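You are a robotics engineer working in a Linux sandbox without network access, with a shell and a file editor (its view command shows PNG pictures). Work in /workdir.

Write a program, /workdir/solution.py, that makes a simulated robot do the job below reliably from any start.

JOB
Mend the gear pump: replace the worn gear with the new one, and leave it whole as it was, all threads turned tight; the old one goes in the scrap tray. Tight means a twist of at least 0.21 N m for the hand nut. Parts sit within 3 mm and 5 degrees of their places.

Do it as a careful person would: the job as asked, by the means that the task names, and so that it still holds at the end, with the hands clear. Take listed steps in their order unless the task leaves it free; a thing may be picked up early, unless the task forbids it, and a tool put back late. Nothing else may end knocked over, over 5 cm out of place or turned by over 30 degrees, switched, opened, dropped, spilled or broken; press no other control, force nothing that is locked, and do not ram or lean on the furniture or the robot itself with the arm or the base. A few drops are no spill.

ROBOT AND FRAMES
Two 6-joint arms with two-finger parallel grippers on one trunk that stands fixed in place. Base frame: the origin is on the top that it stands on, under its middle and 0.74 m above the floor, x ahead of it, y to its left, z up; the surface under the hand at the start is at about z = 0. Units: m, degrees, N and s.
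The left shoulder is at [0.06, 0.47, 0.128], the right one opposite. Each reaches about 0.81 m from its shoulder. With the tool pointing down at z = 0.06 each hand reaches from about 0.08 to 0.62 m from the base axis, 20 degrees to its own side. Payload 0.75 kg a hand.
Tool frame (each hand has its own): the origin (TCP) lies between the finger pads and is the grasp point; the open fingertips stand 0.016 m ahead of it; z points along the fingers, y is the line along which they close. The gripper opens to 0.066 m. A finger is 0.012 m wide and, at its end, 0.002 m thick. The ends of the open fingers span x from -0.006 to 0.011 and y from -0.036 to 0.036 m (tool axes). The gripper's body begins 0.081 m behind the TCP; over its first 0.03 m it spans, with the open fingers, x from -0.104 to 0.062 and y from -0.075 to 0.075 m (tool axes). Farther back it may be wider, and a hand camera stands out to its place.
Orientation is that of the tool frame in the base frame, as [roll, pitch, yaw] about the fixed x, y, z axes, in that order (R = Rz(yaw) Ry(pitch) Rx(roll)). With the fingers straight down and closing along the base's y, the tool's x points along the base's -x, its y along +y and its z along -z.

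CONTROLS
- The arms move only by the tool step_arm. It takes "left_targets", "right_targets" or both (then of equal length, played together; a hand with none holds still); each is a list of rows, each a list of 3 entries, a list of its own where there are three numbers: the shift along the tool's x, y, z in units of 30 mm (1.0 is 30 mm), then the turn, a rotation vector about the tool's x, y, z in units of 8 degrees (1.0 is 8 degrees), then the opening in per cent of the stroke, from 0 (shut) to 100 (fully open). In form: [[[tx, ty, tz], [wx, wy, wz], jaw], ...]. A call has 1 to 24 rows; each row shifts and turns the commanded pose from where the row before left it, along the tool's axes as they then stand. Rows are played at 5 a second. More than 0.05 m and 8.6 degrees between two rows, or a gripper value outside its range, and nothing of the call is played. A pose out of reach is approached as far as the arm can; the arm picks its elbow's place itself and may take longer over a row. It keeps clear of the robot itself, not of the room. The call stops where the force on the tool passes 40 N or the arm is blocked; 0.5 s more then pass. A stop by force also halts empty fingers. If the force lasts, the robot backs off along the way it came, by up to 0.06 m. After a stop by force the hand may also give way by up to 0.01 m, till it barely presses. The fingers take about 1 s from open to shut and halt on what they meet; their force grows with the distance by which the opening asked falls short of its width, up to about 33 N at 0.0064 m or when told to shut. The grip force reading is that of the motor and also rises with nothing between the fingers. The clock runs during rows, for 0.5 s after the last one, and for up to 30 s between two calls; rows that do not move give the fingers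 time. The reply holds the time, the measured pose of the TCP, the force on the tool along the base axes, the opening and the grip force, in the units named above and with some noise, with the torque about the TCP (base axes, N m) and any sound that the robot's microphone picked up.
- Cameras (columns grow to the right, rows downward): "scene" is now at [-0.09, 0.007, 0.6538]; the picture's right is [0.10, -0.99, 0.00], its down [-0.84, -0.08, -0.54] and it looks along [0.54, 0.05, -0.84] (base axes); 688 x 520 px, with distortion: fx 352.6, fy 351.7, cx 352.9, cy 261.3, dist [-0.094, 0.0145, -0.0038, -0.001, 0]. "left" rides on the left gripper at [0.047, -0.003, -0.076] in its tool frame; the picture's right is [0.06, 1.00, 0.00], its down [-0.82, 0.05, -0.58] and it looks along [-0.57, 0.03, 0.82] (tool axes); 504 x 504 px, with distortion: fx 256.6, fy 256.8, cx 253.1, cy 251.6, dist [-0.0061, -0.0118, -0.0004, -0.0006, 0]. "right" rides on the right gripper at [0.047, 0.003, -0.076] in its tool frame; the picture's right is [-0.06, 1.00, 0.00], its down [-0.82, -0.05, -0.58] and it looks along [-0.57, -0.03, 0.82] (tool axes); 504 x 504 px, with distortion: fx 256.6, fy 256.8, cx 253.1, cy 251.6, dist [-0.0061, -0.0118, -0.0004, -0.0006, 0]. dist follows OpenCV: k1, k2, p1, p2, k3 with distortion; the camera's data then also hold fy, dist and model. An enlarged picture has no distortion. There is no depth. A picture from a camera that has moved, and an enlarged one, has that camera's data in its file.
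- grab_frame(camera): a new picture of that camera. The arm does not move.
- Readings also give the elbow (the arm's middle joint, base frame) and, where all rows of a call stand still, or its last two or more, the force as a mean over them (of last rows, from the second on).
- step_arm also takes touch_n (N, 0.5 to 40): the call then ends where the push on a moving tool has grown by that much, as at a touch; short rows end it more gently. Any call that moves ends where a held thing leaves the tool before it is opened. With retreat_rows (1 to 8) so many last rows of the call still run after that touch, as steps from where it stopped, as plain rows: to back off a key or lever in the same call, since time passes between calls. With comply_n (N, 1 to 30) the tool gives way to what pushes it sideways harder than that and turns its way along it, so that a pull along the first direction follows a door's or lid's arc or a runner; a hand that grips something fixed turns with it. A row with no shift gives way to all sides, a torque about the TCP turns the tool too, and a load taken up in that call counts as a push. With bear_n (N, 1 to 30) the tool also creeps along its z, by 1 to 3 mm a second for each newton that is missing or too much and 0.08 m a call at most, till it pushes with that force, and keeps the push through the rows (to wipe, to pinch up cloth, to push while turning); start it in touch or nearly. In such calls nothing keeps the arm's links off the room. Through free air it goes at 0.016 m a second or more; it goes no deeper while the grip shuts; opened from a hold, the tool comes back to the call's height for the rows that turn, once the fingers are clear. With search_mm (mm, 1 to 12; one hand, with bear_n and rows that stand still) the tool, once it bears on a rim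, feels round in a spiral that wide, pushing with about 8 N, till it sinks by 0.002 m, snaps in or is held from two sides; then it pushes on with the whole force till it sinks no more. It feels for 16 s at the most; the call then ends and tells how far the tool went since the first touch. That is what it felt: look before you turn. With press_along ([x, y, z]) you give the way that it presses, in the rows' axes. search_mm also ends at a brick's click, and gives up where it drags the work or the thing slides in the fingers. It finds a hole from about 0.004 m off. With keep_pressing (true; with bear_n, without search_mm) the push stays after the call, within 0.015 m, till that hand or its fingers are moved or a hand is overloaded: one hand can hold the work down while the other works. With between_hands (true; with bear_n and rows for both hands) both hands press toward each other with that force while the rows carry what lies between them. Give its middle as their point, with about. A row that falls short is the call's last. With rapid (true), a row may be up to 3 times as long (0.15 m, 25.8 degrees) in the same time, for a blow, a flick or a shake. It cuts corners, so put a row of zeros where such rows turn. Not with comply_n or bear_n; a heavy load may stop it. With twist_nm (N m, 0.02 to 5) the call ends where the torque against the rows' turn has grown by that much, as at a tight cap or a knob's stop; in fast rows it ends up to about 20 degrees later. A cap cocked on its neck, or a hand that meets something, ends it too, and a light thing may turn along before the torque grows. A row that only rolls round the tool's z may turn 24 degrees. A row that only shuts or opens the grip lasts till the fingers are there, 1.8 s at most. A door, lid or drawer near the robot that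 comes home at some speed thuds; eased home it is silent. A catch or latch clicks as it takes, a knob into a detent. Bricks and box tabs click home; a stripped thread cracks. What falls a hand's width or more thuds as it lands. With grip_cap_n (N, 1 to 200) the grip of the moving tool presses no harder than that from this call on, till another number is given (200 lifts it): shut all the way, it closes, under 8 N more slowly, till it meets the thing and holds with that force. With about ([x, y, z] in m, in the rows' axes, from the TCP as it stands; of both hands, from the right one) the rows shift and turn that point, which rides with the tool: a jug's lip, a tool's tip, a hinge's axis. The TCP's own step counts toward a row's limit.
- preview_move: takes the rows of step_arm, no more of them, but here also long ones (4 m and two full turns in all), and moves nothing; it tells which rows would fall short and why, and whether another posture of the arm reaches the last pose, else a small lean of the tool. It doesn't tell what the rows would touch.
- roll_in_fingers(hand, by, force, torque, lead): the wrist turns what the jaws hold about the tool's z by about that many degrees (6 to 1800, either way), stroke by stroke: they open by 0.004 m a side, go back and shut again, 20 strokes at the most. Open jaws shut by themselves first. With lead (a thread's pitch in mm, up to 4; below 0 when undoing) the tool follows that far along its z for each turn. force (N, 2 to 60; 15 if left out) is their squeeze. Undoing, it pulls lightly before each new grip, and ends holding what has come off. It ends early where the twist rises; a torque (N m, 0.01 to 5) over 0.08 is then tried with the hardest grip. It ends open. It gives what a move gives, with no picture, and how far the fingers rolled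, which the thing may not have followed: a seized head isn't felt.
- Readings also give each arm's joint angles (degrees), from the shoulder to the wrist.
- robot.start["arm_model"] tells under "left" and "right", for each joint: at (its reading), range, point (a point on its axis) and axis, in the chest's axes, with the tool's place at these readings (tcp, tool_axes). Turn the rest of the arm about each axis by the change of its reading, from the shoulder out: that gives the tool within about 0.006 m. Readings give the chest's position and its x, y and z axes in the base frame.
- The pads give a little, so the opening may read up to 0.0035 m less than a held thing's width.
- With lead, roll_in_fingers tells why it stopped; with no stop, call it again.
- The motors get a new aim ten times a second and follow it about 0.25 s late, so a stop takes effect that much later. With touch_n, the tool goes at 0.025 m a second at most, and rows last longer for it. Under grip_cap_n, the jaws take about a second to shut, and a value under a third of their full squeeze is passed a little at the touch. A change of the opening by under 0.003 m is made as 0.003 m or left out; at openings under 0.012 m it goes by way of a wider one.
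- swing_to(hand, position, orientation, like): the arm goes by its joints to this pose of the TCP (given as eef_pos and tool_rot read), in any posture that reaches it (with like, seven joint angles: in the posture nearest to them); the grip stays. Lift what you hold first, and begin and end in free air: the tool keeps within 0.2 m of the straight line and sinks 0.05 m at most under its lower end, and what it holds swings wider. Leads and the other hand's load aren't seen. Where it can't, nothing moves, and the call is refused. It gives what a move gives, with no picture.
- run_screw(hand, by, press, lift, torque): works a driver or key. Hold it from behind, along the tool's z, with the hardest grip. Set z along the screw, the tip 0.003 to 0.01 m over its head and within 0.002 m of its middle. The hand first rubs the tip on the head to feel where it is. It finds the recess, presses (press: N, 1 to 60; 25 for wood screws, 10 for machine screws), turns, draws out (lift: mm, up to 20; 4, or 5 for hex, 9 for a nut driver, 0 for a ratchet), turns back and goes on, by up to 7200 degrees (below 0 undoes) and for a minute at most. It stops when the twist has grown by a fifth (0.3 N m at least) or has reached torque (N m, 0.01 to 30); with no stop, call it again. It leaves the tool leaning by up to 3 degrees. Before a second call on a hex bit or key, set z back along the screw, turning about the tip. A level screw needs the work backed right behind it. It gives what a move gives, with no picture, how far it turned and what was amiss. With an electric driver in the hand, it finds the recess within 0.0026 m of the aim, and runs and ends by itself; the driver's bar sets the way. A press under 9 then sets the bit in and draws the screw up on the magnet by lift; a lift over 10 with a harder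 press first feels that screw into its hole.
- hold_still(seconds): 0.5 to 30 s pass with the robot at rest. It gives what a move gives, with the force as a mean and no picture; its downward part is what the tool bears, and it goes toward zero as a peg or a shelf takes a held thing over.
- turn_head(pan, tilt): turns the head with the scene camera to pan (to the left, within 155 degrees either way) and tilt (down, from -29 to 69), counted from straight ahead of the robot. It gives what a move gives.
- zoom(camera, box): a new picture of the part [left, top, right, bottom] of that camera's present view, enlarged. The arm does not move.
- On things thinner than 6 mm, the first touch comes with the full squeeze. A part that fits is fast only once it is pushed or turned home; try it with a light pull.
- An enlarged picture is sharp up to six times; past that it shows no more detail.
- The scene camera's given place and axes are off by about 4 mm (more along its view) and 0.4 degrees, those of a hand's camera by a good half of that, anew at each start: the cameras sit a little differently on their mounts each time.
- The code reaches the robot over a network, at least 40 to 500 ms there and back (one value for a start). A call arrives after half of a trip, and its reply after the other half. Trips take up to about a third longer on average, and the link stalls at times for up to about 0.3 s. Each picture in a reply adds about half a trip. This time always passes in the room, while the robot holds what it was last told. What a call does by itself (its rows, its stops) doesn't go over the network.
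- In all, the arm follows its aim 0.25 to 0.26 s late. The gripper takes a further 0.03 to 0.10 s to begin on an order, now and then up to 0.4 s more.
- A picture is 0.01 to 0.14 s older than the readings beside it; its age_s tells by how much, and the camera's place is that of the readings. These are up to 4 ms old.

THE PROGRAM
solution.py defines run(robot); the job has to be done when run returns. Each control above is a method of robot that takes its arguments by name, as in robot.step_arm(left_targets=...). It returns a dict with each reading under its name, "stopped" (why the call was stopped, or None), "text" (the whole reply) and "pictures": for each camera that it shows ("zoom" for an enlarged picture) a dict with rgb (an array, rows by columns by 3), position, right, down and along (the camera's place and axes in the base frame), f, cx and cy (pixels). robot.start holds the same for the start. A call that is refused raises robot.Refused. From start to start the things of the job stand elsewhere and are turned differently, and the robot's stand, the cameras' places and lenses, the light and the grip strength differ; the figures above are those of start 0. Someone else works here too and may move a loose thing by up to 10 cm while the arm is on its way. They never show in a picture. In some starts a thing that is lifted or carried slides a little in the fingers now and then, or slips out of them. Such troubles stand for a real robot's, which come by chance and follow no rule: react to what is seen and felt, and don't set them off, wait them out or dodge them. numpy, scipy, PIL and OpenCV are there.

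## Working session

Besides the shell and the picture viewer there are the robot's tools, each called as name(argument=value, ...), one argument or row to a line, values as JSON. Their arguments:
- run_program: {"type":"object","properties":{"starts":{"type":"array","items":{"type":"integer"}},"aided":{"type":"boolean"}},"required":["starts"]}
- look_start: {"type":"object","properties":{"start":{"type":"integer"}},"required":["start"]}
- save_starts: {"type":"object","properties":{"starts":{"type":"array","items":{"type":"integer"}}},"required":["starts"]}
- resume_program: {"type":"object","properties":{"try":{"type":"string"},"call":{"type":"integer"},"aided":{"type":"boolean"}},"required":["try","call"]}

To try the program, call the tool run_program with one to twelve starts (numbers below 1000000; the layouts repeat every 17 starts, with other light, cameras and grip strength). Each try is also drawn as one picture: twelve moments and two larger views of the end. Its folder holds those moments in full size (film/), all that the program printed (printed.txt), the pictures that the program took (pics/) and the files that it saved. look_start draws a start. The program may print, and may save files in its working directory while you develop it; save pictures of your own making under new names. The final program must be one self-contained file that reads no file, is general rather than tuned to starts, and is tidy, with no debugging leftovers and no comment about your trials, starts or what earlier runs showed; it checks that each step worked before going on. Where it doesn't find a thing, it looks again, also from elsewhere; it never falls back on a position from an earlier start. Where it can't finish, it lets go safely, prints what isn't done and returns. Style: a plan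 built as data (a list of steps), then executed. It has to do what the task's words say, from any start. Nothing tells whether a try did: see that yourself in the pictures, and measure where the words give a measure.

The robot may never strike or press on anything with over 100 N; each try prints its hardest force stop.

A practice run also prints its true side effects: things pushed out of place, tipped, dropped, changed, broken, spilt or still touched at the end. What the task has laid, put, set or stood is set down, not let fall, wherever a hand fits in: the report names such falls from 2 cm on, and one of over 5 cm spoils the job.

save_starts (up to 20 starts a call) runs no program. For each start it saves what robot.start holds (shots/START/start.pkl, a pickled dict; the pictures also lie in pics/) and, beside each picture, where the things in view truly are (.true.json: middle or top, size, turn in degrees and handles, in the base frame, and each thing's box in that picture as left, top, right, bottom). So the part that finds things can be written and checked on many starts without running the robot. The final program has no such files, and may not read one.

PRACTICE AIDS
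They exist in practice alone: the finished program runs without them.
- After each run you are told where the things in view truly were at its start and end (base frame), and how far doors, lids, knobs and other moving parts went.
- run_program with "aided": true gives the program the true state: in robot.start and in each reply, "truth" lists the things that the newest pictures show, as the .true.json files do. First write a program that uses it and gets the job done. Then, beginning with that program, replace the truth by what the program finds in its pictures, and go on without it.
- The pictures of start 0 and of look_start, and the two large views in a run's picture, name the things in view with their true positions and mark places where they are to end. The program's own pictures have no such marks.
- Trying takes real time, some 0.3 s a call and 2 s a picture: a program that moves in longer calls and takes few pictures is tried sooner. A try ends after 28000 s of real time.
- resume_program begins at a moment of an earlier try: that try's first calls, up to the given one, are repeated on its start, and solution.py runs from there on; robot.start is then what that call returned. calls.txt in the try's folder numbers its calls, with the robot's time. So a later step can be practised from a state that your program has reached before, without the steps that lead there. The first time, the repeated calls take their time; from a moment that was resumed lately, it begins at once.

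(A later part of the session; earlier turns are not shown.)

```bash
cd /workdir; cat src/30_view.py src/40_arm.py
```

```text
# ----------------------------------------------------------------------------
# Pictures, and fitting shapes to their edges
# ----------------------------------------------------------------------------

class View:
    """A picture with its lens. pose is the camera's place in the base frame."""

    def __init__(self, picture, mat=np.zeros(3)):
        self.mat = mat
        self.rgb = cv2.GaussianBlur(np.asarray(picture['rgb'], np.float32), (0, 0), 0.7)
        self.focal = np.array([picture['f'], picture.get('fy', picture['f'])])
        self.centre = np.array([picture['cx'], picture['cy']])
        self.dist = np.asarray(picture.get('dist', np.zeros(5)), float)
        self.size = np.array(self.rgb.shape[1::-1])
        axes = np.column_stack([picture['right'], picture['down'], picture['along']])
        self.pose = make_pose(picture['position'], Rotation.from_matrix(axes).as_matrix())
        self.blocked = np.zeros(self.rgb.shape[:2], np.uint8)

    def project(self, points):
        """Pixels of points given in the camera's frame."""
        depth = np.maximum(points[..., 2], 1e-3)
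        x, y = np.clip(points[..., 0] / depth, -1.4, 1.4), np.clip(points[..., 1] / depth, -1.4, 1.4)
        k1, k2, p1, p2, k3 = self.dist
        r2 = x * x + y * y
        gain = 1 + r2 * (k1 + r2 * (k2 + r2 * k3))
        bent = np.stack([x * gain + 2 * p1 * x * y + p2 * (r2 + 2 * x * x),
                         y * gain + 2 * p2 * x * y + p1 * (r2 + 2 * y * y)], -1)
        return bent * self.focal + self.centre

    def pixels_of(self, points):
        """Pixels of points given in the base frame."""
        return self.project(apply(inv(self.pose), points))

    def shows(self, pixels, border=4):
        inside = ((pixels >= border) & (pixels <= self.size - 1 - border)).all(-1)
        index = np.clip(np.rint(pixels), 0, self.size - 1).astype(int)
        return inside & (self.blocked[index[..., 1], index[..., 0]] == 0)

    def colours(self, pixels):
        return cv2.remap(self.rgb, pixels.astype(np.float32), None, cv2.INTER_LINEAR,
                         borderMode=cv2.BORDER_REPLICATE)

    def tints(self, pixels):
        """Warmth, greenness and brightness beyond the mat's for a table of pixels; NaN where unseen."""
        red, green, blue = np.moveaxis(np.log(self.colours(pixels) + 4), -1, 0)
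        tints = np.stack([red - blue, green - (red + blue) / 2, (red + green + blue) / 3], -1)
        return np.where(self.shows(pixels)[..., None], tints - self.mat, np.nan)

    def slid(self, point, pixels):
        """The level shift that moves a point of the camera's frame by so many pixels."""
        ray, up = point + np.r_[pixels / self.focal * point[2], 0], self.pose[2, :3]
        return shift(*ray * (point @ up) / (ray @ up) - point)

    def steps_across(self, pixels, normals, reach):
        """Offsets and strengths of the colour steps along each normal."""
        offsets = np.arange(-reach - 1, reach + 1.01, 0.5)
        strips = self.colours(pixels[:, None] + offsets[:, None] * normals[:, None])
        slope = ndimage.gaussian_filter1d(norm(strips[:, 2:] - strips[:, :-2]), 0.8, axis=1)
        left, middle, right = slope[:, :-2], slope[:, 1:-1], slope[:, 2:]
        beside = ndimage.maximum_filter1d(middle, 13, axis=1)
        peak = (middle > left) & (middle >= right) & (middle > 3.5) & (middle > 0.25 * beside)
        refined = 0.25 * (left - right) / np.minimum(left - 2 * middle + right, -1e-6)
        return offsets[2:-2] + np.where(peak, refined, 0), np.where(peak, middle, 0)


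@dataclass
class Fit:
    pose: np.ndarray         # of the shape, in the camera's frame
    support: float           # share of its visible edges that were found
    count: int               # number of edge points found
    information: np.ndarray  # inverse covariance of a twist in the shape's frame

    @property
    def evidence(self):
        """By how many the edge points that were found outnumber those that were not."""
        return self.count * (2 - 1 / max(self.support, 0.01))


def edges_in(view, shape, pose, others):
    """The edge points of a shape that a picture shows apart from each other, their pixels and their normals."""
    points, tangents = visible_edges(shape, pose, others)
    pixels = view.project(apply(pose, points))
    ahead = view.project(apply(pose, points + tangents * 0.1 * MM)) - pixels
    normals = ahead[:, ::-1] * [-1, 1] / np.maximum(norm(ahead), 1e-9)[:, None]
    cell = view.focal[0] / norm(pose[:3, 3]) * 0.8 * MM
    kept = np.unique(np.rint(pixels / cell), axis=0, return_index=True)[1]
    return points[kept], pixels[kept], normals[kept]


def fit_edges(view, shape, guess, doubt, others=(), reaches=(8, 5, 3, 2, 1.5), start=None, glare=0.001):
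    """Moves a shape from its guessed pose in the camera's frame onto the picture's edges.

    doubt is the guess's covariance; glare is by how many pixels all edges may seem to swell.
    reaches are in pixels, or in steps of 0.3 mm where the picture is finer than the shapes are true.
    """
    pose, swell = guess if start is None else start, 0.0
    prior = linalg.block_diag(np.linalg.inv(doubt), glare ** -2)
    nudges = [from_twist(row) for row in np.eye(6) * 1e-5]
    per_mm = view.focal[0] / norm(pose[:3, 3]) * MM
    for reach in np.multiply(reaches, max(1, 0.3 * per_mm)):
        edges = edges_in(view, shape, pose, carried(others, pose @ inv(guess)))
        points, pixels, normals = (column[view.shows(edges[1])] for column in edges)
        if len(points) < 12:
            return Fit(guess, 0.0, 0, np.zeros((6, 6)))
        offsets, strength = view.steps_across(pixels, normals, int(reach) + 3)
        merit = strength / (strength + 12)

        def travel(to):
            return ((view.project(apply(to, points)) - pixels) * normals).sum(1)

        slopes = np.column_stack([travel(pose @ nudge) * 1e5 for nudge in nudges] + [np.ones(len(points))])
        each = np.arange(len(points))
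        for width in (reach * 0.8, reach * 0.6, reach * 0.45):
            misses = offsets - travel(pose)[:, None] - swell
            liking = merit * np.exp(-0.5 * (misses / width) ** 2)
            best = liking.argmax(1)
            miss, weight = misses[each, best], liking[each, best] / width ** 2
            information = slopes.T @ (slopes * weight[:, None])
            pull = slopes.T @ (weight * miss) - prior @ np.r_[to_twist(inv(guess) @ pose), swell]
            step = np.linalg.solve(information + prior, pull)
            pose, swell = pose @ from_twist(step[:6]), swell + step[6]
    found = (np.abs(miss) < max(0.9, 0.45 * per_mm)) & (weight > 0)
    return Fit(pose, found.mean(), int(found.sum()), information[:6, :6])


def best_alignment(view, shape, guesses, reach, others=()):
    """The guess that meets the most edges when slid at its height by up to reach pixels, and where to."""
    soft = cv2.GaussianBlur(view.rgb, (0, 0), 1.0)
    across, down = cv2.Sobel(soft, -1, 1, 0) / 8, cv2.Sobel(soft, -1, 0, 1) / 8
    maps = []
    for angle in np.arange(8) * np.pi / 8:
        c, s = np.float32(np.cos(angle)), np.float32(np.sin(angle))
        step = np.maximum(norm(across * c + down * s) - 1.5 * norm(down * c - across * s), 0)
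        step = np.where(view.blocked, 0, step / (step + 8))
        maps.append(np.pad(cv2.GaussianBlur(cv2.dilate(step, np.ones((3, 3))), (0, 0), 1.0), reach))
    ranked = []
    for guess in guesses:
        points, pixels, normals = edges_in(view, shape, guess, others)
        inside = ((pixels >= 0) & (pixels <= view.size - 1)).all(1)
        ways = np.rint(np.arctan2(normals[:, 1], normals[:, 0]) * 8 / np.pi).astype(int) % 8
        score = np.zeros((2 * reach + 1, 2 * reach + 1), np.float32)
        for (u, v), way in zip(np.rint(pixels[inside]).astype(int), ways[inside]):
            score += maps[way][v:v + 2 * reach + 1, u:u + 2 * reach + 1]
        slide = np.array(cv2.minMaxLoc(score)[3]) - reach
        middle = apply(guess, points).mean(0) if len(points) else guess[:3, 3]
        ranked.append((score.max() / (inside.sum() + 10), guess, view.slid(middle, slide) @ guess))
    return max(ranked, key=lambda entry: entry[0])[1:]


def find_shape(view, shape, guesses, slack, doubt, others=(), **options):
    """Fits a shape that is within slack, sideways, of one of these poses of the base frame."""
    guesses = [inv(view.pose) @ guess for guess in guesses]
    reach = int(np.clip(slack * view.focal[0] / guesses[0][2, 3], 4, 110))
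    guess, start = best_alignment(view, shape, guesses, reach, others)
    if reach > 20:
        up = start[:3, :3].T @ view.pose[2, :3]
        turns = [start @ turn(*up * k * DEG) for k in (0, -2, 2)]
        start = best_alignment(view, shape, turns, 12, carried(others, start @ inv(guess)))[1]
    return fit_edges(view, shape, guess, doubt, others, start=start, **options)


# ----------------------------------------------------------------------------
# Colours, each told by how it differs from the mat in the same camera
# ----------------------------------------------------------------------------

@dataclass
class Colour:
    warmth: float
    green: float
    darkest: float
    brightest: float
    play: float

    def likeness(self, tints):
        warmth, green, brightness = np.moveaxis(tints, -1, 0)
        shade = brightness - np.clip(brightness, self.darkest, self.brightest)
        off = ((warmth - self.warmth) ** 2 + 3 * (green - self.green) ** 2) / self.play ** 2 + (shade / 0.15) ** 2
        return np.nan_to_num(np.exp(-0.5 * off))


MAT = Colour(0, 0, -0.5, 0.5, 0.1)
BLACK = Colour(0.28, -0.02, -2.0, -0.35, 0.11)
STEEL = Colour(0.33, -0.01, -0.1, 1.2, 0.11)
WHITE = Colour(0.31, 0, 0.15, 1.2, 0.11)
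BRONZE = Colour(0.93, 0.09, -0.2, 0.7, 0.2)
BRASS = Colour(0.56, 0.04, -0.3, 0.8, 0.11)
BROWN = Colour(0.65, -0.02, -1.4, -0.4, 0.14)
PAPER = Colour(0.33, 0, 0.45, 2, 0.15)
RED = Colour(1.12, -0.41, -0.6, 0.3, 0.3)

CELL = 3 * MM
AREA = np.stack(np.meshgrid(np.arange(-0.09, 0.6, CELL), np.arange(-0.12, 0.63, CELL), indexing='ij'), -1)


def tints_over(view, height):
    """The colours of the left arm's area, as if all that is seen lay at this height."""
    return view.tints(view.pixels_of(np.dstack([AREA, np.full(AREA.shape[:2], height)])))


def filled(size, corners):
    """A table that is true between these corners, given by column and row."""
    hull = cv2.convexHull(np.ascontiguousarray(np.rint(corners * 16), np.int32))
    return cv2.fillConvexPoly(np.zeros(size, np.uint8), hull, 1, shift=4) > 0


def covered(points):
    """The cells of the area that lie between these points."""
    return filled(AREA.shape[:2], ((points[:, :2] - AREA[0, 0]) / CELL)[:, ::-1])


def depth_in(cells):
    """How far each cell of the area lies inside these."""
    return ndimage.distance_transform_edt(np.pad(cells, 1))[1:-1, 1:-1] * CELL


def value_at(table, points):
    """Looks points up in a table over the area."""
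    cells = (points[..., :2] - AREA[0, 0]) / CELL
    return ndimage.map_coordinates(table, np.moveaxis(cells, -1, 0), order=0, mode='nearest')


def mat_tint(view):
    """The colour of the mat, which is the largest and bluest thing in view."""
    tints = tints_over(view, 0).reshape(-1, 3)
    tints = tints[np.isfinite(tints[:, 0])]
    return np.median(tints[np.abs(tints[:, 0] - np.percentile(tints[:, 0], 20)) < 0.1], axis=0)


def patches(view, colour, size, height):
    """The places and strengths of patches with this colour and size, the clearest first."""
    likeness = colour.likeness(tints_over(view, height))
    middle, around = (ndimage.gaussian_filter(likeness, size / CELL * part) for part in (0.3, 0.7))
    score = middle - around
    peaks = (score == ndimage.maximum_filter(score, int(size / CELL))) & (score > 0.06)
    order = np.argsort(-score[peaks])
    return list(zip(AREA[peaks][order], score[peaks][order]))


def best_outlines(view, shape, colour, guesses, slack):
    """Guesses that each lean another way, slid by up to slack so that their outline covers the colour; the best first.

    The shape's first solid has that colour; the others may be of steel.
    """
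    reach = 12
    step = max(2, slack * view.focal[0] / norm((guesses[0] - view.pose)[:3, 3]) / reach)
    tints = view.tints(np.dstack(np.meshgrid(*(np.arange(0, size, step) for size in view.size))))
    own = colour.likeness(tints)
    gains = [np.pad((np.minimum(likeness, 0.4) - 0.2) * np.isfinite(tints[..., 0]), reach).astype(np.float32)
             for likeness in (own, np.maximum(own, STEEL.likeness(tints)))]
    ranked = []
    for guess in guesses:
        body, *more = (filled(own.shape, view.pixels_of(corners_of([solid], guess)) / step) for solid in shape)
        masks = body, np.any([body] + more, 0) & ~body
        score = sum(cv2.matchTemplate(gain, mask.astype(np.float32), cv2.TM_CCORR) for gain, mask in zip(gains, masks))
        slide = (np.array(cv2.minMaxLoc(score)[3]) - reach) * step
        seen = inv(view.pose) @ guess
        ranked.append((score.max(), view.pose @ view.slid(seen[:3, 3], slide) @ seen))
    best = []
    for _, pose in sorted(ranked, key=lambda entry: -entry[0]):
        if all(tilt_of(inv(pose) @ other) > 12 * DEG for other in best):
            best.append(pose)
            yield pose


# ----------------------------------------------------------------------------
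# The arm: its readings are corrected by what its camera sees, and its commands
# lead each joint by that joint's friction.
# ----------------------------------------------------------------------------

JOINTS = [0, 1, 3, 4, 5, 6]
JOINT_STIFFNESS = 200  # N m per radian
WRIST_END = 165 * DEG


class Trouble(Exception):
    """A step did not come out as it should."""


class Arm:
    def __init__(self, robot):
        self.robot = robot
        model = robot.start['arm_model']['left']
        chest = make_pose(robot.start['chest position'], np.transpose(robot.start['chest axes']))
        self.pivots = apply(chest, model['point'])[JOINTS]
        axes = np.array(model['axis'])[JOINTS] @ chest[:3, :3].T
        self.axes = axes / norm(axes)[:, None]
        self.model_angles = np.array(model['at'])[JOINTS] * DEG
        self.ranges = np.array(model['range'])[JOINTS] * DEG
        tool_axes = Rotation.from_matrix(np.transpose(model['tool_axes'])).as_matrix()
        self.model_pose = chest @ make_pose(model['tcp'], tool_axes)
        self.sightings = []
        self.usual_leads = np.array([[-0.25, -1.6, -0.65, -0.25, -0.35, -0.3],
                                     [0.25, 0.05, 0.05, 0.3, 0.3, 0.3]]) * DEG
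        self.leads = self.usual_leads.copy()
        self.load = 0.0
        self.rows = []
        self.note(robot.start)
        self.jaw = min(self.opening, STROKE)
        self.anchor()

    def note(self, reply):
        self.reply = reply
        axes = Rotation.from_euler('xyz', reply['left_tool_rot'], degrees=True).as_matrix()
        self.reading = make_pose(reply['left_eef_pos'], axes)
        self.angles = np.array(reply['left_joint angles'])[JOINTS] * DEG
        self.opening = reply['left_opening']
        self.holding = self.opening > 3 * MM and reply['left_grasp_force'] > 8
        self.pull = -reply['left_contact_force'][2]
        self.torque = reply['left_moment'][2]

    def chain(self, angles):
        """The tool's pose at these joint angles, and the twist that each joint gives it."""
        moved, lines = np.eye(4), []
        for pivot, axis, angle in zip(self.pivots, self.axes, angles - self.model_angles):
            lines.append((apply(moved, pivot), moved[:3, :3] @ axis))
            moved = moved @ shift(*pivot) @ turn(*axis * angle) @ shift(*-pivot)
        pose = moved @ self.model_pose
        pivots, axes = map(np.array, zip(*lines))
        pivots, axes = apply(inv(pose), pivots), axes @ pose[:3, :3]
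        return pose, np.hstack([np.cross(pivots, axes), axes]).T

    def angles_for(self, reading):
        """The joint angles, near the present ones, at which the tool would read like this."""
        angles = self.angles
        goal = self.chain(angles)[0] @ inv(self.reading) @ reading
        for _ in range(25):
            pose, jacobian = self.chain(angles)
            step = np.linalg.lstsq(jacobian, to_twist(inv(pose) @ goal), rcond=1e-4)[0]
            angles = angles + step / max(1, np.abs(step).max() / 0.35)
            if np.abs(step).max() < 1e-5:
                break
        return wrap(angles)

    def error_at(self, angles):
        """The twist from the read to the true tool pose in this posture, with its covariance."""
        jacobian = self.chain(angles)[1]
        information, pull = np.eye(6) / (3 * DEG) ** 2, np.zeros(6)
        apart = [norm((angles - posture) * [0.6, 1, 1, 1, 1, 0.3]) + 0.05 * abs(load - self.load)
                 for posture, load, _, _ in self.sightings]
        for rank, index in enumerate(np.argsort(apart)[:8]):
            offsets, certainty = self.sightings[index][2:]
            drift = (0.03 * DEG + 0.01 * apart[index]) ** 2 * (1 + rank)
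            weight = np.linalg.solve(np.eye(6) + certainty * drift, certainty)
            information, pull = information + weight, pull + weight @ offsets
        covariance = np.linalg.inv(information)
        return jacobian @ covariance @ pull, jacobian @ covariance @ jacobian.T

    def learn(self, reading, true_pose, information):
        """Keeps a sighting of the tool's true pose as offsets of the joints."""
        angles = self.angles_for(reading)
        jacobian = self.chain(angles)[1]
        offsets = np.linalg.solve(jacobian, to_twist(inv(reading) @ true_pose))
        self.sightings.append((angles, self.load, offsets, jacobian.T @ information @ jacobian))

    @property
    def pose(self):
        """Where the tool truly is."""
        return self.reading @ from_twist(self.error_at(self.angles)[0])

    def reading_for(self, pose):
        reading = pose
        for _ in range(2):
            reading = pose @ inv(from_twist(self.error_at(self.angles_for(reading))[0]))
        return reading

    def bearing(self, place):
        """The direction from the shoulder to a place."""
        return np.arctan2(*(place - self.pivots[0, :2])[::-1])

    def reaches(self, pose):
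        angles = self.angles_for(pose)
        margin = np.minimum(angles - self.ranges[:, 0], self.ranges[:, 1] - angles).min()
        easy_wrist = abs(angles[3]) < 70 * DEG and angles[4] > 25 * DEG
        return (margin > 6 * DEG and easy_wrist and norm(pose[:2, 3] - self.pivots[0, :2]) > 0.12
                and norm(self.chain(angles)[0][:3, 3] - pose[:3, 3]) < 5 * MM)

    def led(self, reading, angles, urge=0):
        """The command for this reading, as each joint is urged on (1), back (-1) or not at all."""
        pose, jacobian = self.chain(angles)
        rest = self.leads.mean(0)
        lead = rest + np.abs(urge) * (np.where(urge > 0, self.leads[1], self.leads[0]) - rest)
        lead[:3] += pose[2, :3] @ jacobian[:3, :3] * self.load / JOINT_STIFFNESS
        return reading @ from_twist(jacobian @ lead)

    def anchor(self):
        """Gives the arm a command that is exactly known, which a stop leaves it without."""
        self.command, rest = self.reading, self.led(self.reading, self.angles)
        self.note(self.robot.swing_to(
            hand='left', position=rest[:3, 3].tolist(), like=self.reply['left_joint angles'],
            orientation=Rotation.from_matrix(rest[:3, :3]).as_euler('xyz', degrees=True).tolist()))
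        self.command = rest

    def queue(self, pose, pace=25 * MM, roll=0.0, turn_pace=8 * DEG):
        """Adds rows that go straight to this command, rolling by about that angle."""
        start = self.command
        way, change = pose[:3, 3] - start[:3, 3], inv(start) @ pose
        roll += wrap(np.arctan2(change[1, 0] - change[0, 1], change[0, 0] + change[1, 1]) - roll)
        lean = to_twist(change @ turn(z=-roll))[3:]
        count = np.ceil(max(norm(way) / pace, np.hypot(norm(lean), roll) / turn_pace, 1))
        for part in np.arange(1, count + 1) / count:
            pose = shift(*way * part) @ start @ turn(*lean * part) @ turn(z=roll * part)
            step = to_twist(inv(self.command) @ pose).round(9)
            self.rows.append([(step[:3] / 0.03).tolist(), (step[3:] / (8 * DEG)).tolist(),
                              float(np.clip(100 * self.jaw / STROKE, 0, 100))])
            self.command = pose

    def queue_rest(self, pose=None):
        """Adds a row after which the arm pushes no way where it is, or once it is in this pose."""
        self.queue(self.led(self.reading, self.angles) if pose is None else self.led(*self.aim(pose)[:2]))

    def queue_jaw(self, width):
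        self.jaw = width
        self.queue(self.command)
        self.queue(self.command)

    def queue_roll(self, angle, pace=None):
        self.queue(self.command @ turn(z=angle), roll=angle, turn_pace=pace or 23.8 * DEG)

    def play(self, **options):
        """Plays the queued rows. Tells whether all were played; only an asked-for stop may end them."""
        rows, self.rows = self.rows, []
        for first in range(0, len(rows), 24):
            self.note(self.robot.step_arm(left_targets=rows[first:first + 24], **options))
            stop = 'a pose is out of reach' if 'out of reach' in self.reply['text'] else self.reply['stopped']
            if stop:
                self.anchor()
                if 'asked' not in stop:
                    raise Trouble(stop)
                return False
        return True

    def aim(self, pose):
        """The reading and joint angles for a true pose, and the roll that leads there."""
        goal = self.reading_for(pose)
        angles = self.angles_for(goal)
        if (angles < self.ranges[:, 0]).any() or (angles > self.ranges[:, 1]).any():
            raise Trouble('a pose is out of reach')
        return goal, angles, (angles - self.angles) @ [1, 0, 0, 0, 0, -1]

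    def left_over(self, goal):
        twist = to_twist(inv(self.reading) @ goal)
        if norm(twist[:3]) > 20 * MM or norm(twist[3:]) > 6 * DEG:
            raise Trouble('the arm fell short of a pose')
        return twist

    def push(self, pose, pace=25 * MM, **options):
        """One straight move to a true pose; it may end in touch with something."""
        goal, angles, roll = self.aim(pose)
        urge = np.clip((angles - self.angles) / (0.15 * DEG), -1, 1)
        if norm(goal[:3, 3] - self.reading[:3, 3]) > pace:
            self.queue(self.led(self.reading, self.angles, urge))
        self.queue(self.led(goal, angles, urge), pace, roll)
        return self.play(**options)

    def move(self, pose, pace=25 * MM, **options):
        """One straight move through free air. What is left over refines the leads."""
        goal, angles, _ = self.aim(pose)
        urge = np.clip((angles - self.angles) / (0.15 * DEG), -1, 1)
        if not self.push(pose, pace, **options):
            raise Trouble('the hand met something')
        left_over = np.linalg.solve(self.chain(self.angles)[1], self.left_over(goal))
        self.leads += 0.4 * np.clip(left_over, -0.3 * DEG, 0.3 * DEG) * np.array([1 - urge, 1 + urge]) / 2
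        self.leads = np.clip(self.leads, self.usual_leads - 0.8 * DEG, self.usual_leads + 0.8 * DEG)

    def travel(self, pose, height):
        """Up to this height, across and down to within a few mm of a true pose."""
        goal, angles, roll = self.aim(pose)
        rise, drop = (max(height - end[2, 3], 0) for end in (self.pose, pose))
        self.queue(shift(z=rise) @ self.led(self.reading, self.angles))
        self.queue(self.command)
        spin = self.angles[5] - angles[5]
        if abs(spin) > 40 * DEG:
            self.queue_roll(spin)
            roll -= spin
        end = self.led(goal, angles)
        self.queue(shift(z=drop) @ end, 30 * MM, roll)
        self.queue(self.command)
        self.queue(end)
        self.play()
        self.left_over(goal)

    def miss(self, pose, ahead):
        """How far a point ahead of the TCP is from where this pose has it: sideways, up, tilted, turned."""
        off = to_twist(inv(pose @ shift(z=ahead)) @ self.pose @ shift(z=ahead))
        return np.array([norm(off[:2]), abs(off[2]), norm(off[3:5]), abs(off[5])])

    def settle(self, pose, within, tries=5, ahead=TIP):
        """Corrects until the tool is within so many mm and degrees of the pose."""
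        for _ in range(tries):
            if (self.miss(pose, ahead) < np.multiply(within, [MM, MM, DEG, DEG])).all():
                return
            self.move(pose, 12 * MM)
```

```bash
cd /workdir; cat src/50_eye.py src/55_things.py
```

```text
# ----------------------------------------------------------------------------
# The hand's camera
# ----------------------------------------------------------------------------

def adjoint(pose):
    """Carries twists from a frame with this pose into the frame that the pose is given in."""
    axes = pose[:3, :3]
    return np.block([[axes, np.cross(pose[:3, 3], axes.T).T], [np.zeros((3, 3)), axes]])


def box_around(view, points, margin, least):
    """A box with the picture's proportions that holds these points of the base frame."""
    pixels = np.clip(view.pixels_of(points), 0, view.size)
    low, high = pixels.min(0) - margin, pixels.max(0) + margin
    size = view.size * np.clip(((high - low) / view.size).max(), least, 0.98)
    corner = np.clip((low + high - size) / 2, 0, view.size - size)
    return [int(value) for value in np.r_[corner, corner + size]]


class HandCamera:
    DESIGN_PLACE = np.array([47.0, -2.9, -75.8]) * MM

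    def __init__(self, robot, arm):
        self.robot, self.arm = robot, arm
        self.lens = View(robot.start['pictures']['left'])
        self.mount = make_pose(self.DESIGN_PLACE, (inv(arm.reading) @ self.lens.pose)[:3, :3])
        self.stated_mount = self.mount
        self.mat = np.zeros(3)
        self.stated_error = (self.lens.pose - arm.reading @ self.mount)[:3, 3]

    def look(self, at=None):
        """A picture, enlarged on these points of the base frame if any are given."""
        if at is None:
            view = View(self.robot.grab_frame(camera='left')['pictures']['left'], self.mat)
        else:
            self.lens.pose = self.arm.pose @ self.mount
            box = box_around(self.lens, at, 14, 0.25)
            view = View(self.robot.zoom(camera='left', box=box)['pictures']['zoom'], self.mat)
        self.arm.reading = shift(*-self.stated_error) @ view.pose @ inv(self.stated_mount)
        view.pose = self.arm.pose @ self.mount
        fingers = Fingers(self.arm.opening)
        for side in (1, -1):
            outline = resample(fingers.place(fingers.SHADOW, side), MM)[0]
            cv2.fillPoly(view.blocked, [np.rint(view.project(apply(inv(self.mount), outline))).astype(np.int32)], 1)
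        view.blocked = cv2.dilate(view.blocked, np.ones((9, 9)))
        return view

    def calibrate(self):
        """Finds the camera's true place on the hand from the outline of the open fingers."""
        fingers = [Fingers(self.arm.opening)]
        ends = np.vstack([points for points, _ in fingers[0].edges(None)])
        view = self.look(apply(self.arm.pose, np.vstack([ends * 1.2, ends + [0.01, 0, 0]])))
        view.blocked[:] = 0
        guess = inv(self.stated_mount)
        start = best_alignment(view, fingers, [shift(z=z * MM) @ guess for z in range(-10, 11, 2)], 45)[1]
        fit = fit_edges(view, fingers, guess, spread(3, 3, 0.15, 0.15), reaches=(5, 3, 2, 1.5, 1), start=start)
        if fit.support > 0.85:
            self.mount = inv(fit.pose)
        return fit.support > 0.85

    def doubt(self, pose):
        """The covariance of where a thing that truly has this pose will appear."""
        into_thing = adjoint(inv(pose) @ self.arm.pose)
        doubt = 4 * self.arm.error_at(self.arm.angles)[1] + spread(0.5, 0.5, 0.15, 0.15)
        return into_thing @ doubt @ into_thing.T

    def adopt(self, view, pump_pose, fit):
        """Corrects the arm's readings by where the pump appears in this picture."""
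        view.pose = pump_pose @ inv(fit.pose)
        tool = view.pose @ inv(self.mount)
        into_pump = adjoint(inv(pump_pose) @ tool)
        self.arm.learn(self.arm.reading, tool, into_pump.T @ fit.information @ into_pump / 4)


# ----------------------------------------------------------------------------
# The loose things
# ----------------------------------------------------------------------------

PITCH = 1.25 * MM
THREAD = 8 * MM  # how far a nut rises until it is off its thread
TRAY_FLOOR = 4 * MM
FALLEN = 25 * DEG  # a nut or gear that leans more has fallen over
YAWS = np.arange(0, 360, 15) * DEG


@dataclass(eq=False)
class Thing:
    shape: list
    colour: Colour
    size: float              # of its patch of colour
    period: float            # the turn after which it looks the same; 0 if it is round
    hold: tuple              # how far behind its middle the TCP goes, and how high the fingertips
    width: float = 0.0       # between the fingers
    weight: float = 0.0
    entry: float = 0.0       # how far over its home it first meets the pump
    rests: tuple = (0,)      # the tilts, in degrees, at which it can be let go
    home: np.ndarray = None  # in the pump's frame
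    pose: np.ndarray = None  # as last known, in the base frame
    fallen: bool = False     # when it was last found; it is then taken across its body
    shunned: list = field(default_factory=list)  # the tool's poses from which it could not be seen or reached

    @property
    def height(self):
        return max(solid.top for solid in self.shape)

    @property
    def middle(self):
        """The height of the middle of its body."""
        return (self.shape[0].bottom + self.shape[0].top) / 2

    @property
    def centre(self):
        return apply(self.pose, [0, 0, self.middle])

    @property
    def is_plate(self):
        return self.period == np.pi and self.home is not None

    @property
    def topples(self):
        return len(self.rests) > 1

    @property
    def jaw(self):
        """The opening with which to reach round it."""
        if self.fallen:
            return 2 * self.shape[0].corner + 13 * MM
        return STROKE if self.is_plate else self.width + (14 if self.period else 7) * MM

    def jaw_at(self, tool):
        """The same for this pose of the tool, which matters once it has fallen."""
        if not self.fallen:
            return self.jaw
        return min(2 * np.abs(corners_of(self.shape, inv(tool) @ self.pose)[:, 1]).max() + 13 * MM, STROKE)

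    def resting(self, place, azimuth=0.0, tilt=0.0, spin=0.0):
        """Its pose on a floor at this place, with its top leaning toward azimuth."""
        pose = turn(z=azimuth) @ turn(y=tilt) @ turn(z=spin) @ shift(z=-self.middle)
        return shift(*place) @ shift(z=-corners_of(self.shape, pose)[:, 2].min()) @ pose

    def restings(self, place):
        """The ways in which it may have come to lie at this place, but for which end is which."""
        tilts = np.arange(0, 91 if self.topples else 31 if self.is_plate else 1, 15) * DEG
        return [self.resting(place, azimuth, tilt) for tilt in tilts for azimuth in np.arange(0, 360, 10) * DEG]

    def turned(self, pose):
        """This pose at all turns that look different."""
        return [pose @ turn(z=yaw - self.period / 2) for yaw in np.arange(0, self.period or DEG, 4.5 * DEG)]

    def facing(self, pose, yaw):
        """Of the poses that look just like this one, that which is turned nearest to yaw."""
        off = wrap(yaw - yaw_of(pose))
        return pose @ turn(z=np.round(off / self.period) * self.period if self.period else off)

    def grasp(self, pose, yaw):
        """The tool's pose on this thing as it stands so, with the camera's side toward about yaw."""
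        if self.is_plate:
            yaw = yaw_of(self.facing(pose, yaw))
        return downward(apply(pose, [0, 0, self.hold[1]]), yaw) @ shift(x=-self.hold[0], z=-TIP)

    def grasps_from_above(self, pose):
        return [self.grasp(pose, yaw) for yaw in YAWS]

    def grasps(self):
        """The tool's poses on it. If it has fallen, some lean the same way, so as to turn it up."""
        if not self.fallen:
            return self.grasps_from_above(self.pose)
        tilt, floor = tilt_of(self.pose), corners_of(self.shape, self.pose)[:, 2].min()
        leans = [(yaw, lean * min(tilt / 90, DEG)) for yaw, most in [(0, 50), (np.pi, 40)]
                 for lean in range(10, most + 1, 10)]
        tools = []
        for azimuth in YAWS if tilt > 165 * DEG else [np.arctan2(self.pose[1, 2], self.pose[0, 2])]:
            for yaw, lean in leans + [(yaw, 0) for yaw in YAWS]:
                tool = level(self.centre, azimuth) @ turn(y=lean) @ downward((0, 0, TIP - 7 * MM), yaw) @ shift(x=-4 * MM)
                tips = apply(tool, finger_points(self.jaw))[:, 2].min()
                tools.append(shift(z=max(floor + 3 * MM - tips, 0)) @ tool)
        return tools

    def footprint(self):
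        """Points under it and under the open fingers round it, in its own frame."""
        if self.fallen:
            return np.vstack([lifted(cylinder(size, (0, 0)).rim[0][::4], 0) for size in (20, 40, 60)])
        rim = lifted(self.shape[0].rim[0][::4], 0)
        fingers = [(x, side * (self.jaw / 2 + 9 * MM), 0) for x in (-8 * MM, 8 * MM) for side in (1, -1)]
        return np.vstack([rim, rim * [1, 0, 1], fingers])


def loose_things():
    def nut(x):
        return Thing(NUT, BLACK, 0.029, 0, (0, 9 * MM), 28.4 * MM, 0.4, STUD_TOP - 0.075,
                     rests=(0, 18, 90, 106), home=shift(x * MM, 0, 0.075))

    def plate(shape, colour, width, weight, z):
        return Thing(shape, colour, 0.06, np.pi, (3.5 * MM, 2 * MM), width * MM, weight, STUD_TOP - z, home=shift(z=z))

    def gear(colour):
        return Thing(GEAR, colour, 0.036, 36 * DEG, (3.5 * MM, 35.5 * MM), 12 * MM, 1.2, 25 * MM, rests=(0, 50, 90))

    return {'left nut': nut(STUDS[0]), 'right nut': nut(STUDS[1]),
            'cover': plate(COVER, STEEL, 53.8, 4.3, 0.066),
            'bearing plate': plate(BEARING_PLATE, BRONZE, 50.8, 4.5, 0.056),
            'wear plate': plate(WEAR_PLATE, WHITE, 47.9, 0.6, 0.048),
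            'drive gear': gear(STEEL), 'worn gear': gear(BROWN), 'new gear': gear(BRASS),
            'tray': Thing(TRAY, RED, 0.11, np.pi, (0, 40 * MM), 12 * MM)}
```

```bash
cd /workdir; cat src/60_bench.py
```

```text
# ----------------------------------------------------------------------------
# The bench: what is known of the things, and the ways to look for them
# ----------------------------------------------------------------------------

EASY_YAW = 75 * DEG  # here the gripper's long back points away from the leaflet
OPEN_AIR = np.array([0.23, 0.27])  # here the hand can turn all round without meeting the robot
LEAFLET_LEAN = 0.3


class Bench:
    def __init__(self, robot, arm):
        self.robot, self.arm = robot, arm
        self.eye = HandCamera(robot, arm)
        self.scene = View(robot.start['pictures']['scene'])
        self.things = loose_things()
        self.pump = None
        self.leaflet_gap = None  # over the area: how far it is to the foot of the leaflet
        self.bare = None  # over the area: where there was nothing but the mat at the last overview
        self.held = None
        self.grip = None  # the held thing's pose in the tool's frame

    def solids(self, *but):
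        """The shape and pose of all that is known."""
        if self.held:
            self.held.pose = self.arm.pose @ self.grip
        known = [(thing.shape, thing.pose) for thing in self.things.values() if thing not in but]
        return [(shape, pose) for shape, pose in known + [(PUMP, self.pump)] * (PUMP not in but) if pose is not None]

    def alike(self, thing):
        """The other known things of its colour."""
        return [other for other in self.things.values()
                if other.colour is thing.colour and other is not thing and other.pose is not None]

    def hiding(self, view, but):
        return [(shape, inv(view.pose) @ pose) for shape, pose in self.solids(but)]

    def relief(self, but):
        """How high the floor is over the area: the mat, or the top of what a thing can lie on."""
        heights = np.zeros(AREA.shape[:2])
        for shape, pose in self.solids(but, self.held, *(thing for thing in self.things.values() if thing.topples)):
            for solid in shape:
                corners = corners_of([solid], pose)
                top = TRAY_FLOOR if shape is TRAY else corners[:, 2].max()
                heights = np.maximum(heights, top * covered(corners))
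        return heights

    def room_for(self, tool, jaw, but):
        """How far the hand stays from all that is known, and its body from all that may be there."""
        robot = [(ROBOT_POST, np.eye(4)), (ARM_FOOT, shift(*self.arm.pivots[0, :2]))]
        body = apply(tool, HAND_BODY)
        hand = np.vstack([body, apply(tool, finger_points(jaw))])
        leaflet = value_at(self.leaflet_gap, hand) + LEAFLET_LEAN * hand[:, 2] - 10 * MM
        below = body[:, 2] - np.where(value_at(self.bare, body), 10 * MM, 35 * MM)
        return min(clearance(hand, self.solids(but, self.held) + robot), leaflet.min(), below.min())

    def grips(self, thing):
        return self.arm.holding if thing.fallen else abs(self.arm.opening - thing.width) < 3.5 * MM

    def in_pump(self, thing):
        """Whether the thing is on its studs or in its pocket, or right over them."""
        return (thing.home is not None and thing.pose is not None
                and norm((self.pump @ thing.home - thing.pose)[:2, 3]) < 6 * MM)

    def raised(self, thing):
        return (thing.pose - self.pump @ thing.home)[2, 3]

    def is_seated(self, thing):
        """Whether the thing rests in its place; a nut, on its thread."""
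        return (self.in_pump(thing) and tilt_of(thing.pose) < 4 * DEG
                and self.raised(thing) < (THREAD + 3.5 * MM if thing.shape is NUT else 1.5 * MM))

    def is_aside(self, thing):
        under = corners_of(thing.shape, thing.pose) * [1, 1, 0]
        return clearance(under, [(PUMP[:1], self.pump)]) > 0

    def is_in_tray(self, thing):
        tray = self.things['tray']
        return tray.pose is not None and (np.abs(apply(inv(tray.pose), thing.centre)[:2]) < tray.shape[0].core).all()

    def travel(self, tool):
        """Takes the tool there, with what it holds higher than the pump, and round any cramped place."""
        arm, here = self.arm, self.arm.pose
        spin = arm.angles[5] - arm.aim(tool)[1][5]
        if norm((tool - here)[:2, 3]) < 12 * MM and abs(spin) < 20 * DEG:
            return arm.travel(tool, 0)
        lowest = apply(here, [0, 0, TIP])[2]
        if self.held:
            lowest = min(lowest, corners_of(self.held.shape, here @ self.grip)[:, 2].min())
        height = STUD_TOP + 18 * MM + here[2, 3] - lowest
        start, end = (shift(z=max(height - pose[2, 3], 0)) @ pose for pose in (here, tool))
        way = [pose for part in np.linspace(0.1, 0.9, 9)
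               for pose in (start @ turn(z=spin * part), shift(*(start - end)[:3, 3] * part) @ end)]
        if min(self.room_for(pose, arm.opening, None) for pose in way) < 5 * MM:
            swing = arm.bearing(OPEN_AIR) - arm.bearing(here[:2, 3])
            arm.travel(downward((*OPEN_AIR, start[2, 3]), yaw_of(here) + swing), height)
        arm.travel(tool, height)

    def yaw_at_pump(self, thing):
        """Where the camera's side goes: outward at a nut, to see past the cover, and inward at a gear."""
        return yaw_of(self.pump) + np.pi * (thing.home[0, 3] * (1 if thing.shape is GEAR else -1) > 0)

    def best_grasp(self, thing, tools):
        """The best of these poses of the tool on a thing, by room for the hand and ease for the wrist."""
        yaw = self.yaw_at_pump(thing) if self.in_pump(thing) else EASY_YAW

        def cost(tool):
            room = min(self.room_for(tool, thing.jaw_at(tool), thing), 10 * MM) / MM
            axis = thing.pose[:3, 2] @ tool[:3, :3] if thing.fallen else [0, 0, -1]
            askew = np.arccos(np.clip(-axis[2], -1, 1)) / (5 * DEG) + 10 * abs(axis[1])
            failures = sum((np.abs(to_twist(inv(tool) @ other)) < 3 * [0.03] + 3 * [35 * DEG]).all()
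                           for other in thing.shunned)
            return (wrap(yaw_of(tool) - yaw) / (90 * DEG)) ** 2 + askew + 12 * failures - 3 * room

        for tool in sorted(tools, key=cost):
            if self.arm.reaches(tool):
                return tool
        raise Trouble('a thing is out of reach')

    # Pictures of the whole area

    def face_the_work(self):
        way = np.r_[AREA.mean((0, 1)), 0] - self.scene.pose[:3, 3]
        self.robot.turn_head(pan=np.arctan2(way[1], way[0]) / DEG, tilt=np.arctan2(-way[2], norm(way[:2])) / DEG)
        self.scene = View(self.robot.grab_frame(camera='scene')['pictures']['scene'])
        self.scene.mat = mat_tint(self.scene)
        paper = ndimage.binary_closing(PAPER.likeness(tints_over(self.scene, 0)) > 0.4, iterations=2)
        labels = ndimage.label(paper)[0]
        sheet = labels == np.bincount(labels[paper], minlength=2)[1:].argmax() + 1
        sheet = covered(AREA[sheet]) if sheet.sum() > 1200 else AREA[..., 0] > AREA[..., 0].max() - CELL
        self.leaflet_gap = ndimage.distance_transform_edt(~sheet) * CELL - depth_in(sheet)

    def look_down(self, at):
        """The scene camera's picture, enlarged on these points."""
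        box = box_around(self.scene, at, 0, 1 / 6)
        return View(self.robot.zoom(camera='scene', box=box)['pictures']['zoom'], self.scene.mat)

    def overview(self):
        """A picture of the whole area. A place is bare if the mat shows at it and through the air above it."""
        view = self.look_down(lifted(AREA[15:-45:20, 30:-20:20].reshape(-1, 2), 0))
        self.bare = np.all([ndimage.median_filter(MAT.likeness(tints_over(view, z * MM)), 3) > 0.25
                            for z in (0, 14, 28)], 0)
        return view

    def lookouts(self, near):
        """Pictures of the area from one place after another."""
        yield self.overview()
        for aside in [(0, 0), (0.07, 0.1), (0.07, -0.1), (-0.1, -0.1), (0, 0.18)]:
            tool = downward((*near + aside, 0.22), np.pi / 2)
            if self.arm.reaches(tool) and value_at(self.leaflet_gap, tool[None, :3, 3])[0] > 0.06:
                self.travel(tool)
                view = self.eye.look()
                view.mat = mat_tint(view)
                yield view
                yield self.overview()

    def spots_on(self, bare, thing):
        """The bare places and turns that have room for a thing and the fingers, nearest to the pump first."""
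        room = depth_in(bare)
        stride = 7 if thing.fallen else 2
        places = AREA[::stride, ::stride].reshape(-1, 2)
        places = places[(norm(places - self.arm.pivots[0, :2]) > 0.2) & (value_at(self.leaflet_gap, places) > 0.05)]
        yaws = np.arange(-60, 300, 30) if thing.fallen else np.array([90, 60, 120, 30, 150] if thing.is_plate else [90])
        inland = np.minimum(value_at(depth_in(covered(AREA[self.bare])), places), norm(places) - 0.06)
        behind, across = places[:, 0] > self.pump[0, 3] + 0.03, places[:, 1] < 0.05
        distance = norm(places - self.pump[:2, 3]) + 3 * np.maximum(0.15 - inland, 0) + 0.1 * behind + 0.3 * across
        options = []
        for yaw in yaws * DEG:
            least = value_at(room, places[:, None] + apply(turn(z=yaw), thing.footprint())[:, :2]).min(1)
            cost = distance - 15 * np.minimum(least, 20 * MM) + 0.02 * abs(yaw - np.pi / 2)
            options += [(cost[n], *places[n], yaw) for n in np.flatnonzero(least > 5 * MM)]
        return [((x, y, 0), yaw) for _, x, y, yaw in sorted(options)]

    def spot_for(self, bare, thing, grip):
        """The best pose on a bare place that the hand can give a thing with this grip, as upright as may be."""
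        back = -inv(grip)[:2, 2]
        spin = np.pi - np.arctan2(back[1], back[0]) if thing.fallen else 0
        spots = self.spots_on(bare, thing)
        for tilt in np.array(thing.rests if thing.fallen else [0]) * DEG:
            for place, yaw in spots:
                pose = thing.resting(place, yaw, tilt, spin)
                tool = pose @ inv(grip)
                if apply(tool, HAND_BODY)[:, 2].min() < 18 * MM:
                    break
                if self.room_for(tool, thing.jaw + 8 * MM, thing) > 8 * MM and self.arm.reaches(tool):
                    return pose

    def free_spot(self):
        """A pose on the mat for the held thing, which leaves room for the plates that are still to come off."""
        self.overview()
        bare = self.bare.copy()
        for shape, pose in self.solids(self.held):
            bare &= ~covered(corners_of(shape, pose))
        plates = [thing for thing in self.things.values() if thing.is_plate and self.in_pump(thing)]
        spare = bare.copy()
        for plate in [] if self.held.is_plate else plates:
            spot = self.spot_for(spare, plate, inv(plate.grasp(np.eye(4), 0)))
            if spot is not None:
                spare &= ~covered(apply(spot, plate.footprint()))
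        for places in (spare, bare):
            spot = self.spot_for(places, self.held, self.grip)
            if spot is not None:
                return spot
        raise Trouble('there is no free place on the mat')

    # The pump

    def whole_pump(self):
        stack = [Prism(113.5, 53.5, 10, (66, 75)), Prism(113.5, 48, 10, (48, 66), shows=''),
                 Prism(42, 22, 3, (75, 87), shows='')]
        return PUMP + stack + [cylinder(28.6, (75, 92.3), (x, 0)) for x in STUDS]

    def pump_in(self, view):
        """The closed pump's pose, going by its two nuts; None if this picture does not show it."""
        shape, fits = self.whole_pump(), []
        nuts = [place for place, _ in patches(view, BLACK, 0.029, 0.087)[:20]]
        for one, other in combinations(nuts, 2):
            way = (one - other) * np.sign(one[1] - other[1] or 1)
            if abs(norm(way) - (STUDS[0] - STUDS[1]) * MM) < 9 * MM:
                guess = level((*(one + other) / 2, 0), np.arctan2(way[1], way[0]))
                fits.append(find_shape(view, shape, [guess @ turn(z=k * DEG) for k in (0, -3, 3)], 8 * MM,
                                       spread(8, 0.1, 0.3, 4), reaches=(3, 2, 1.5, 1.5)))
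        best = max(fits, key=lambda fit: fit.support * (fit.count > 100), default=None)
        if best and best.support > 0.7 and best.count > 100:
            pose = view.pose @ best.pose
            return level((*pose[:2, 3], 0), yaw_of(pose))

    def first_bearings(self):
        """Looks at the closed pump from above. Tells whether it was there."""
        view = self.eye.look()
        self.eye.mat = mat_tint(view)
        guesses = [self.pump @ turn(z=k * DEG) for k in range(-9, 10, 3)]
        fit = find_shape(view, self.whole_pump(), guesses, 0.04, spread(20, 20, 5, 5),
                         reaches=(8, 8, 5, 5, 3, 2, 1.5))
        if fit.support > 0.8:
            self.eye.adopt(view, self.pump, fit)
        return fit.support > 0.8

    def take_bearings(self):
        """Corrects the arm's readings by a picture of the pump, if enough of it shows."""
        view = self.eye.look(corners_of(PUMP, self.pump))
        doubt, others = self.eye.doubt(self.pump), self.hiding(view, PUMP)
        fit = fit_edges(view, PUMP, inv(view.pose) @ self.pump, doubt, others)
        if fit.support < 0.75:
            fit = find_shape(view, PUMP, [self.pump], 10 * MM, 4 * doubt, others)
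        if fit.support > 0.75 and fit.count > 12:
            self.eye.adopt(view, self.pump, fit)

    # Single things

    def surroundings(self, thing, poses, slack):
        """Points round a thing that is within slack of one of these poses."""
        corners = np.vstack([corners_of(thing.shape, pose)[::4] for pose in poses])
        return np.vstack([corners + [x, y, 0] for x in (slack, -slack) for y in (slack, -slack)])

    def shows_colour(self, view, thing, pose):
        body = thing.shape[0]
        face = lifted(body.rim[0] * 0.62, thing.middle + (body.top - thing.middle) * pose[2, 2])
        tints = view.tints(view.pixels_of(apply(pose, face))[None])[0]
        tints = tints[np.isfinite(tints[:, 0])]
        return len(tints) > 5 and np.percentile(thing.colour.likeness(tints), 70) > 0.3

    def accept(self, view, thing, fit, any_colour=False):
        """Notes the thing's pose if this fit shows it, and not its twin."""
        pose = view.pose @ fit.pose
        twins = [other for shape, other in self.solids(thing) if shape is thing.shape]
        found = (fit.support > 0.68 and fit.count > 25 and (any_colour or self.shows_colour(view, thing, pose))
                 and all(norm((twin - pose)[:3, 3]) > 15 * MM for twin in twins))
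        if found:
            thing.pose = thing.facing(pose, yaw_of(thing.pose)) if thing.is_plate and thing.pose is not None else pose
        return found

    def recognise(self, thing, guesses, slack, doubt):
        """Looks for the thing within slack of these poses, through the hand's camera."""
        view = self.eye.look(self.surroundings(thing, guesses, slack))
        fit = find_shape(view, thing.shape, guesses, slack, doubt, self.hiding(view, thing), glare=0.7)
        return self.accept(view, thing, fit, any_colour=thing.fallen)

    def identify(self, view, thing, place):
        """Looks in a picture for the thing, lying any way at about this place."""
        others, (body, *ends) = self.hiding(view, thing), thing.shape
        rough = next(best_outlines(view, thing.shape, thing.colour, thing.restings(place)[::2], thing.size * 0.6))
        place = *apply(rough, [0, 0, thing.middle])[:2], place[2]
        fits = []
        for guess in islice(best_outlines(view, thing.shape, thing.colour, thing.restings(place), thing.size * 0.3), 30):
            fits.append(find_shape(view, thing.shape, thing.turned(guess), 4 * MM, spread(6, 6, 6, 8), others,
                                   glare=0.7, reaches=(8, 8, 5, 5, 3, 2, 1.5)))
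            if fits[-1].support > 0.75:
                break
        fit = max(fits, key=lambda fit: fit.support)

        def ends_shown(pose):
            return fit_edges(view, ends, pose, spread(0.3, 0.3, 0.3, 0.3), others + [([body], pose)],
                             reaches=(2, 1.5)).evidence

        if thing.topples:
            flipped = fit.pose @ shift(z=thing.middle) @ turn(x=np.pi) @ shift(z=-thing.middle)
            fit = fit_edges(view, thing.shape, max(fit.pose, flipped, key=ends_shown), spread(1, 1, 2, 2), others,
                            glare=0.7, reaches=(3, 2, 1.5))
        return self.accept(view, thing, fit)

    def seen_in_pump(self, thing):
        """Measures how far a thing stands over its home; the hand is above it."""
        self.take_bearings()
        home = self.pump @ thing.home
        for heights in ([np.clip(self.raised(thing), 0, thing.entry)], np.arange(0, thing.entry + 3 * MM, 3 * MM)):
            guesses = [shift(z=z) @ home for z in heights]
            if thing.shape is GEAR:
                guesses = [pose for guess in guesses for pose in thing.turned(guess)]
            if self.recognise(thing, guesses, 2 * MM, spread(0.5, 3, 1.5, 3)):
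                return True
        return False

    def seen_near(self, thing, guesses, slack):
        return self.recognise(thing, guesses, slack, spread(slack / MM, 4, 3 if thing.fallen else 1.5, 5))

    def seen_again(self, thing):
        return self.in_pump(thing) and self.seen_in_pump(thing) or self.seen_near(thing, [thing.pose], 8 * MM)

    def hover_over(self, thing, pose):
        """Takes the hand to where its camera has a good view of a thing that stands so. Gives the grasp below."""
        if not self.held:
            self.arm.jaw = thing.jaw
        rise = thing.height - thing.hold[1] + (0.11 if self.held or thing.shape is TRAY else 0.04)
        tool = self.best_grasp(thing, thing.grasps_from_above(pose))
        self.travel(max((shift(z=rise + more) @ tool for more in np.arange(10) * 10 * MM),
                        key=lambda tool: min(self.room_for(tool, STROKE, thing), 10 * MM)))
        return tool

    def unexplained(self, view, thing, near):
        """The places, each on its floor, of the patches in a picture that may be the thing; the likeliest first."""
        eye, relief, found = view.pose[:3, 3], self.relief(thing), []
        height = thing.shape[0].top * 0.7
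        floors = np.arange(STUD_TOP, 0, -2 * MM)
        alike = [(other.shape, other.pose) for other in self.alike(thing)]
        for place, strength in patches(view, thing.colour, thing.size, height):
            ray = eye + np.outer((floors + height - eye[2]) / (height - eye[2]), np.r_[place, height] - eye)
            landed = value_at(relief, ray) > floors - 2 * MM
            for point in ray[landed & ~np.r_[False, landed[:-1]]]:
                if clearance(point[None], alike) > 3 * MM:
                    found.append((strength / (1 + (norm(point[:2] - near) / 0.15) ** 2), *point[:2]))
        places = np.array(sorted(found, reverse=True)).reshape(-1, 3)[:, 1:]
        places = places[(value_at(self.leaflet_gap, places) > 10 * MM) & (norm(places - near) < 0.32)]
        return [place for place in np.column_stack([places, value_at(relief, places)])
                if self.arm.reaches(downward(place + [0, 0, 0.06], EASY_YAW))]

    def take_stock(self):
        """Notes the pump's parts, and where the scene camera shows what else the hand must keep clear of."""
        for thing in self.things.values():
            thing.pose = None if thing.home is None else self.pump @ thing.home
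        for thing in self.things['tray'], self.things['new gear']:
            for place in self.unexplained(self.overview(), thing, self.pump[:2, 3])[:4]:
                view = self.look_down(self.surroundings(thing, thing.turned(thing.resting(place)), 20 * MM))
                if self.identify(view, thing, place):
                    break

    def revisit(self, thing):
        """Looks for the thing where it was last seen, or under where it was last held."""
        if self.in_pump(thing):
            self.hover_over(thing, self.pump @ thing.home @ shift(z=min(self.raised(thing), thing.entry)))
            return self.seen_in_pump(thing)
        place = *thing.centre[:2], value_at(self.relief(thing), thing.centre[None])[0]
        upright = thing.resting(place, yaw_of(thing.pose))
        if thing.topples and tilt_of(thing.pose) > FALLEN:
            return self.inspect(thing, np.array(place))
        self.hover_over(thing, upright)
        return self.seen_near(thing, thing.turned(upright), 10 * MM + thing.size / 5)

    def inspect(self, thing, place):
        """Looks from above for the thing at about this place, however it lies."""
        if thing.home is not None and norm(place[:2] - (self.pump @ thing.home)[:2, 3]) < 25 * MM:
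            before, thing.pose = thing.pose, self.pump @ thing.home
            if self.revisit(thing):
                return True
            thing.pose = before
        upright = thing.resting(place, yaw_of(self.pump))
        tool = self.hover_over(thing, upright)
        view = self.eye.look(self.surroundings(thing, thing.turned(upright), 25 * MM))
        found = any(self.identify(view, thing, spot) for spot in self.unexplained(view, thing, place[:2])[:2] + [place])
        thing.shunned += [] if found else [tool]
        return found

    def search(self, thing):
        near, tried = (self.pump if thing.pose is None else thing.pose)[:2, 3], []
        for view in self.lookouts(near):
            for place in self.unexplained(view, thing, near)[:2]:
                if all(norm(place - earlier) > 10 * MM for earlier in tried):
                    tried.append(place)
                    if self.inspect(thing, place):
                        return True
        return False

    def locate(self, thing):
        """Ends with the hand over the thing and its pose freshly measured."""
        if not (thing.pose is not None and self.revisit(thing) or self.search(thing)):
            for twin in self.alike(thing):
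                twin.pose = twin.pose if self.in_pump(twin) else None
            raise Trouble('a part is nowhere to be seen')
        thing.fallen = thing.topples and tilt_of(thing.pose) > FALLEN

    def measure_grip(self):
        """Measures how the held thing sits in the fingers. Tells whether it could."""
        thing = self.held
        if not self.arm.holding:
            raise Trouble('the fingers hold nothing')
        tool, pivot = self.arm.pose, shift(z=TIP - 4 * MM)
        slides = [tool @ pivot @ turn(y=pitch * DEG) @ shift(z=z * MM) @ inv(pivot) @ self.grip
                  for pitch in range(-28, 29, 7) for z in (-3, 0, 3, 6)]
        tries = [([tool @ self.grip], 3 * MM, spread(1.5, 1, 2 if thing.period else 0.2, 3)),
                 (slides, 10 * MM, spread(6, 2, 4, 3))]
        if thing.fallen:
            tries[0] = (thing.turned(tool @ self.grip), 5 * MM, spread(4, 4, 4, 5))
        found = self.grips(thing) and any(self.recognise(thing, *each) for each in tries)
        if found:
            self.grip = inv(self.arm.pose) @ thing.pose
        return found

    def check_grip(self):
        if not self.measure_grip():
            raise Trouble('the held part is not where it should be')
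```

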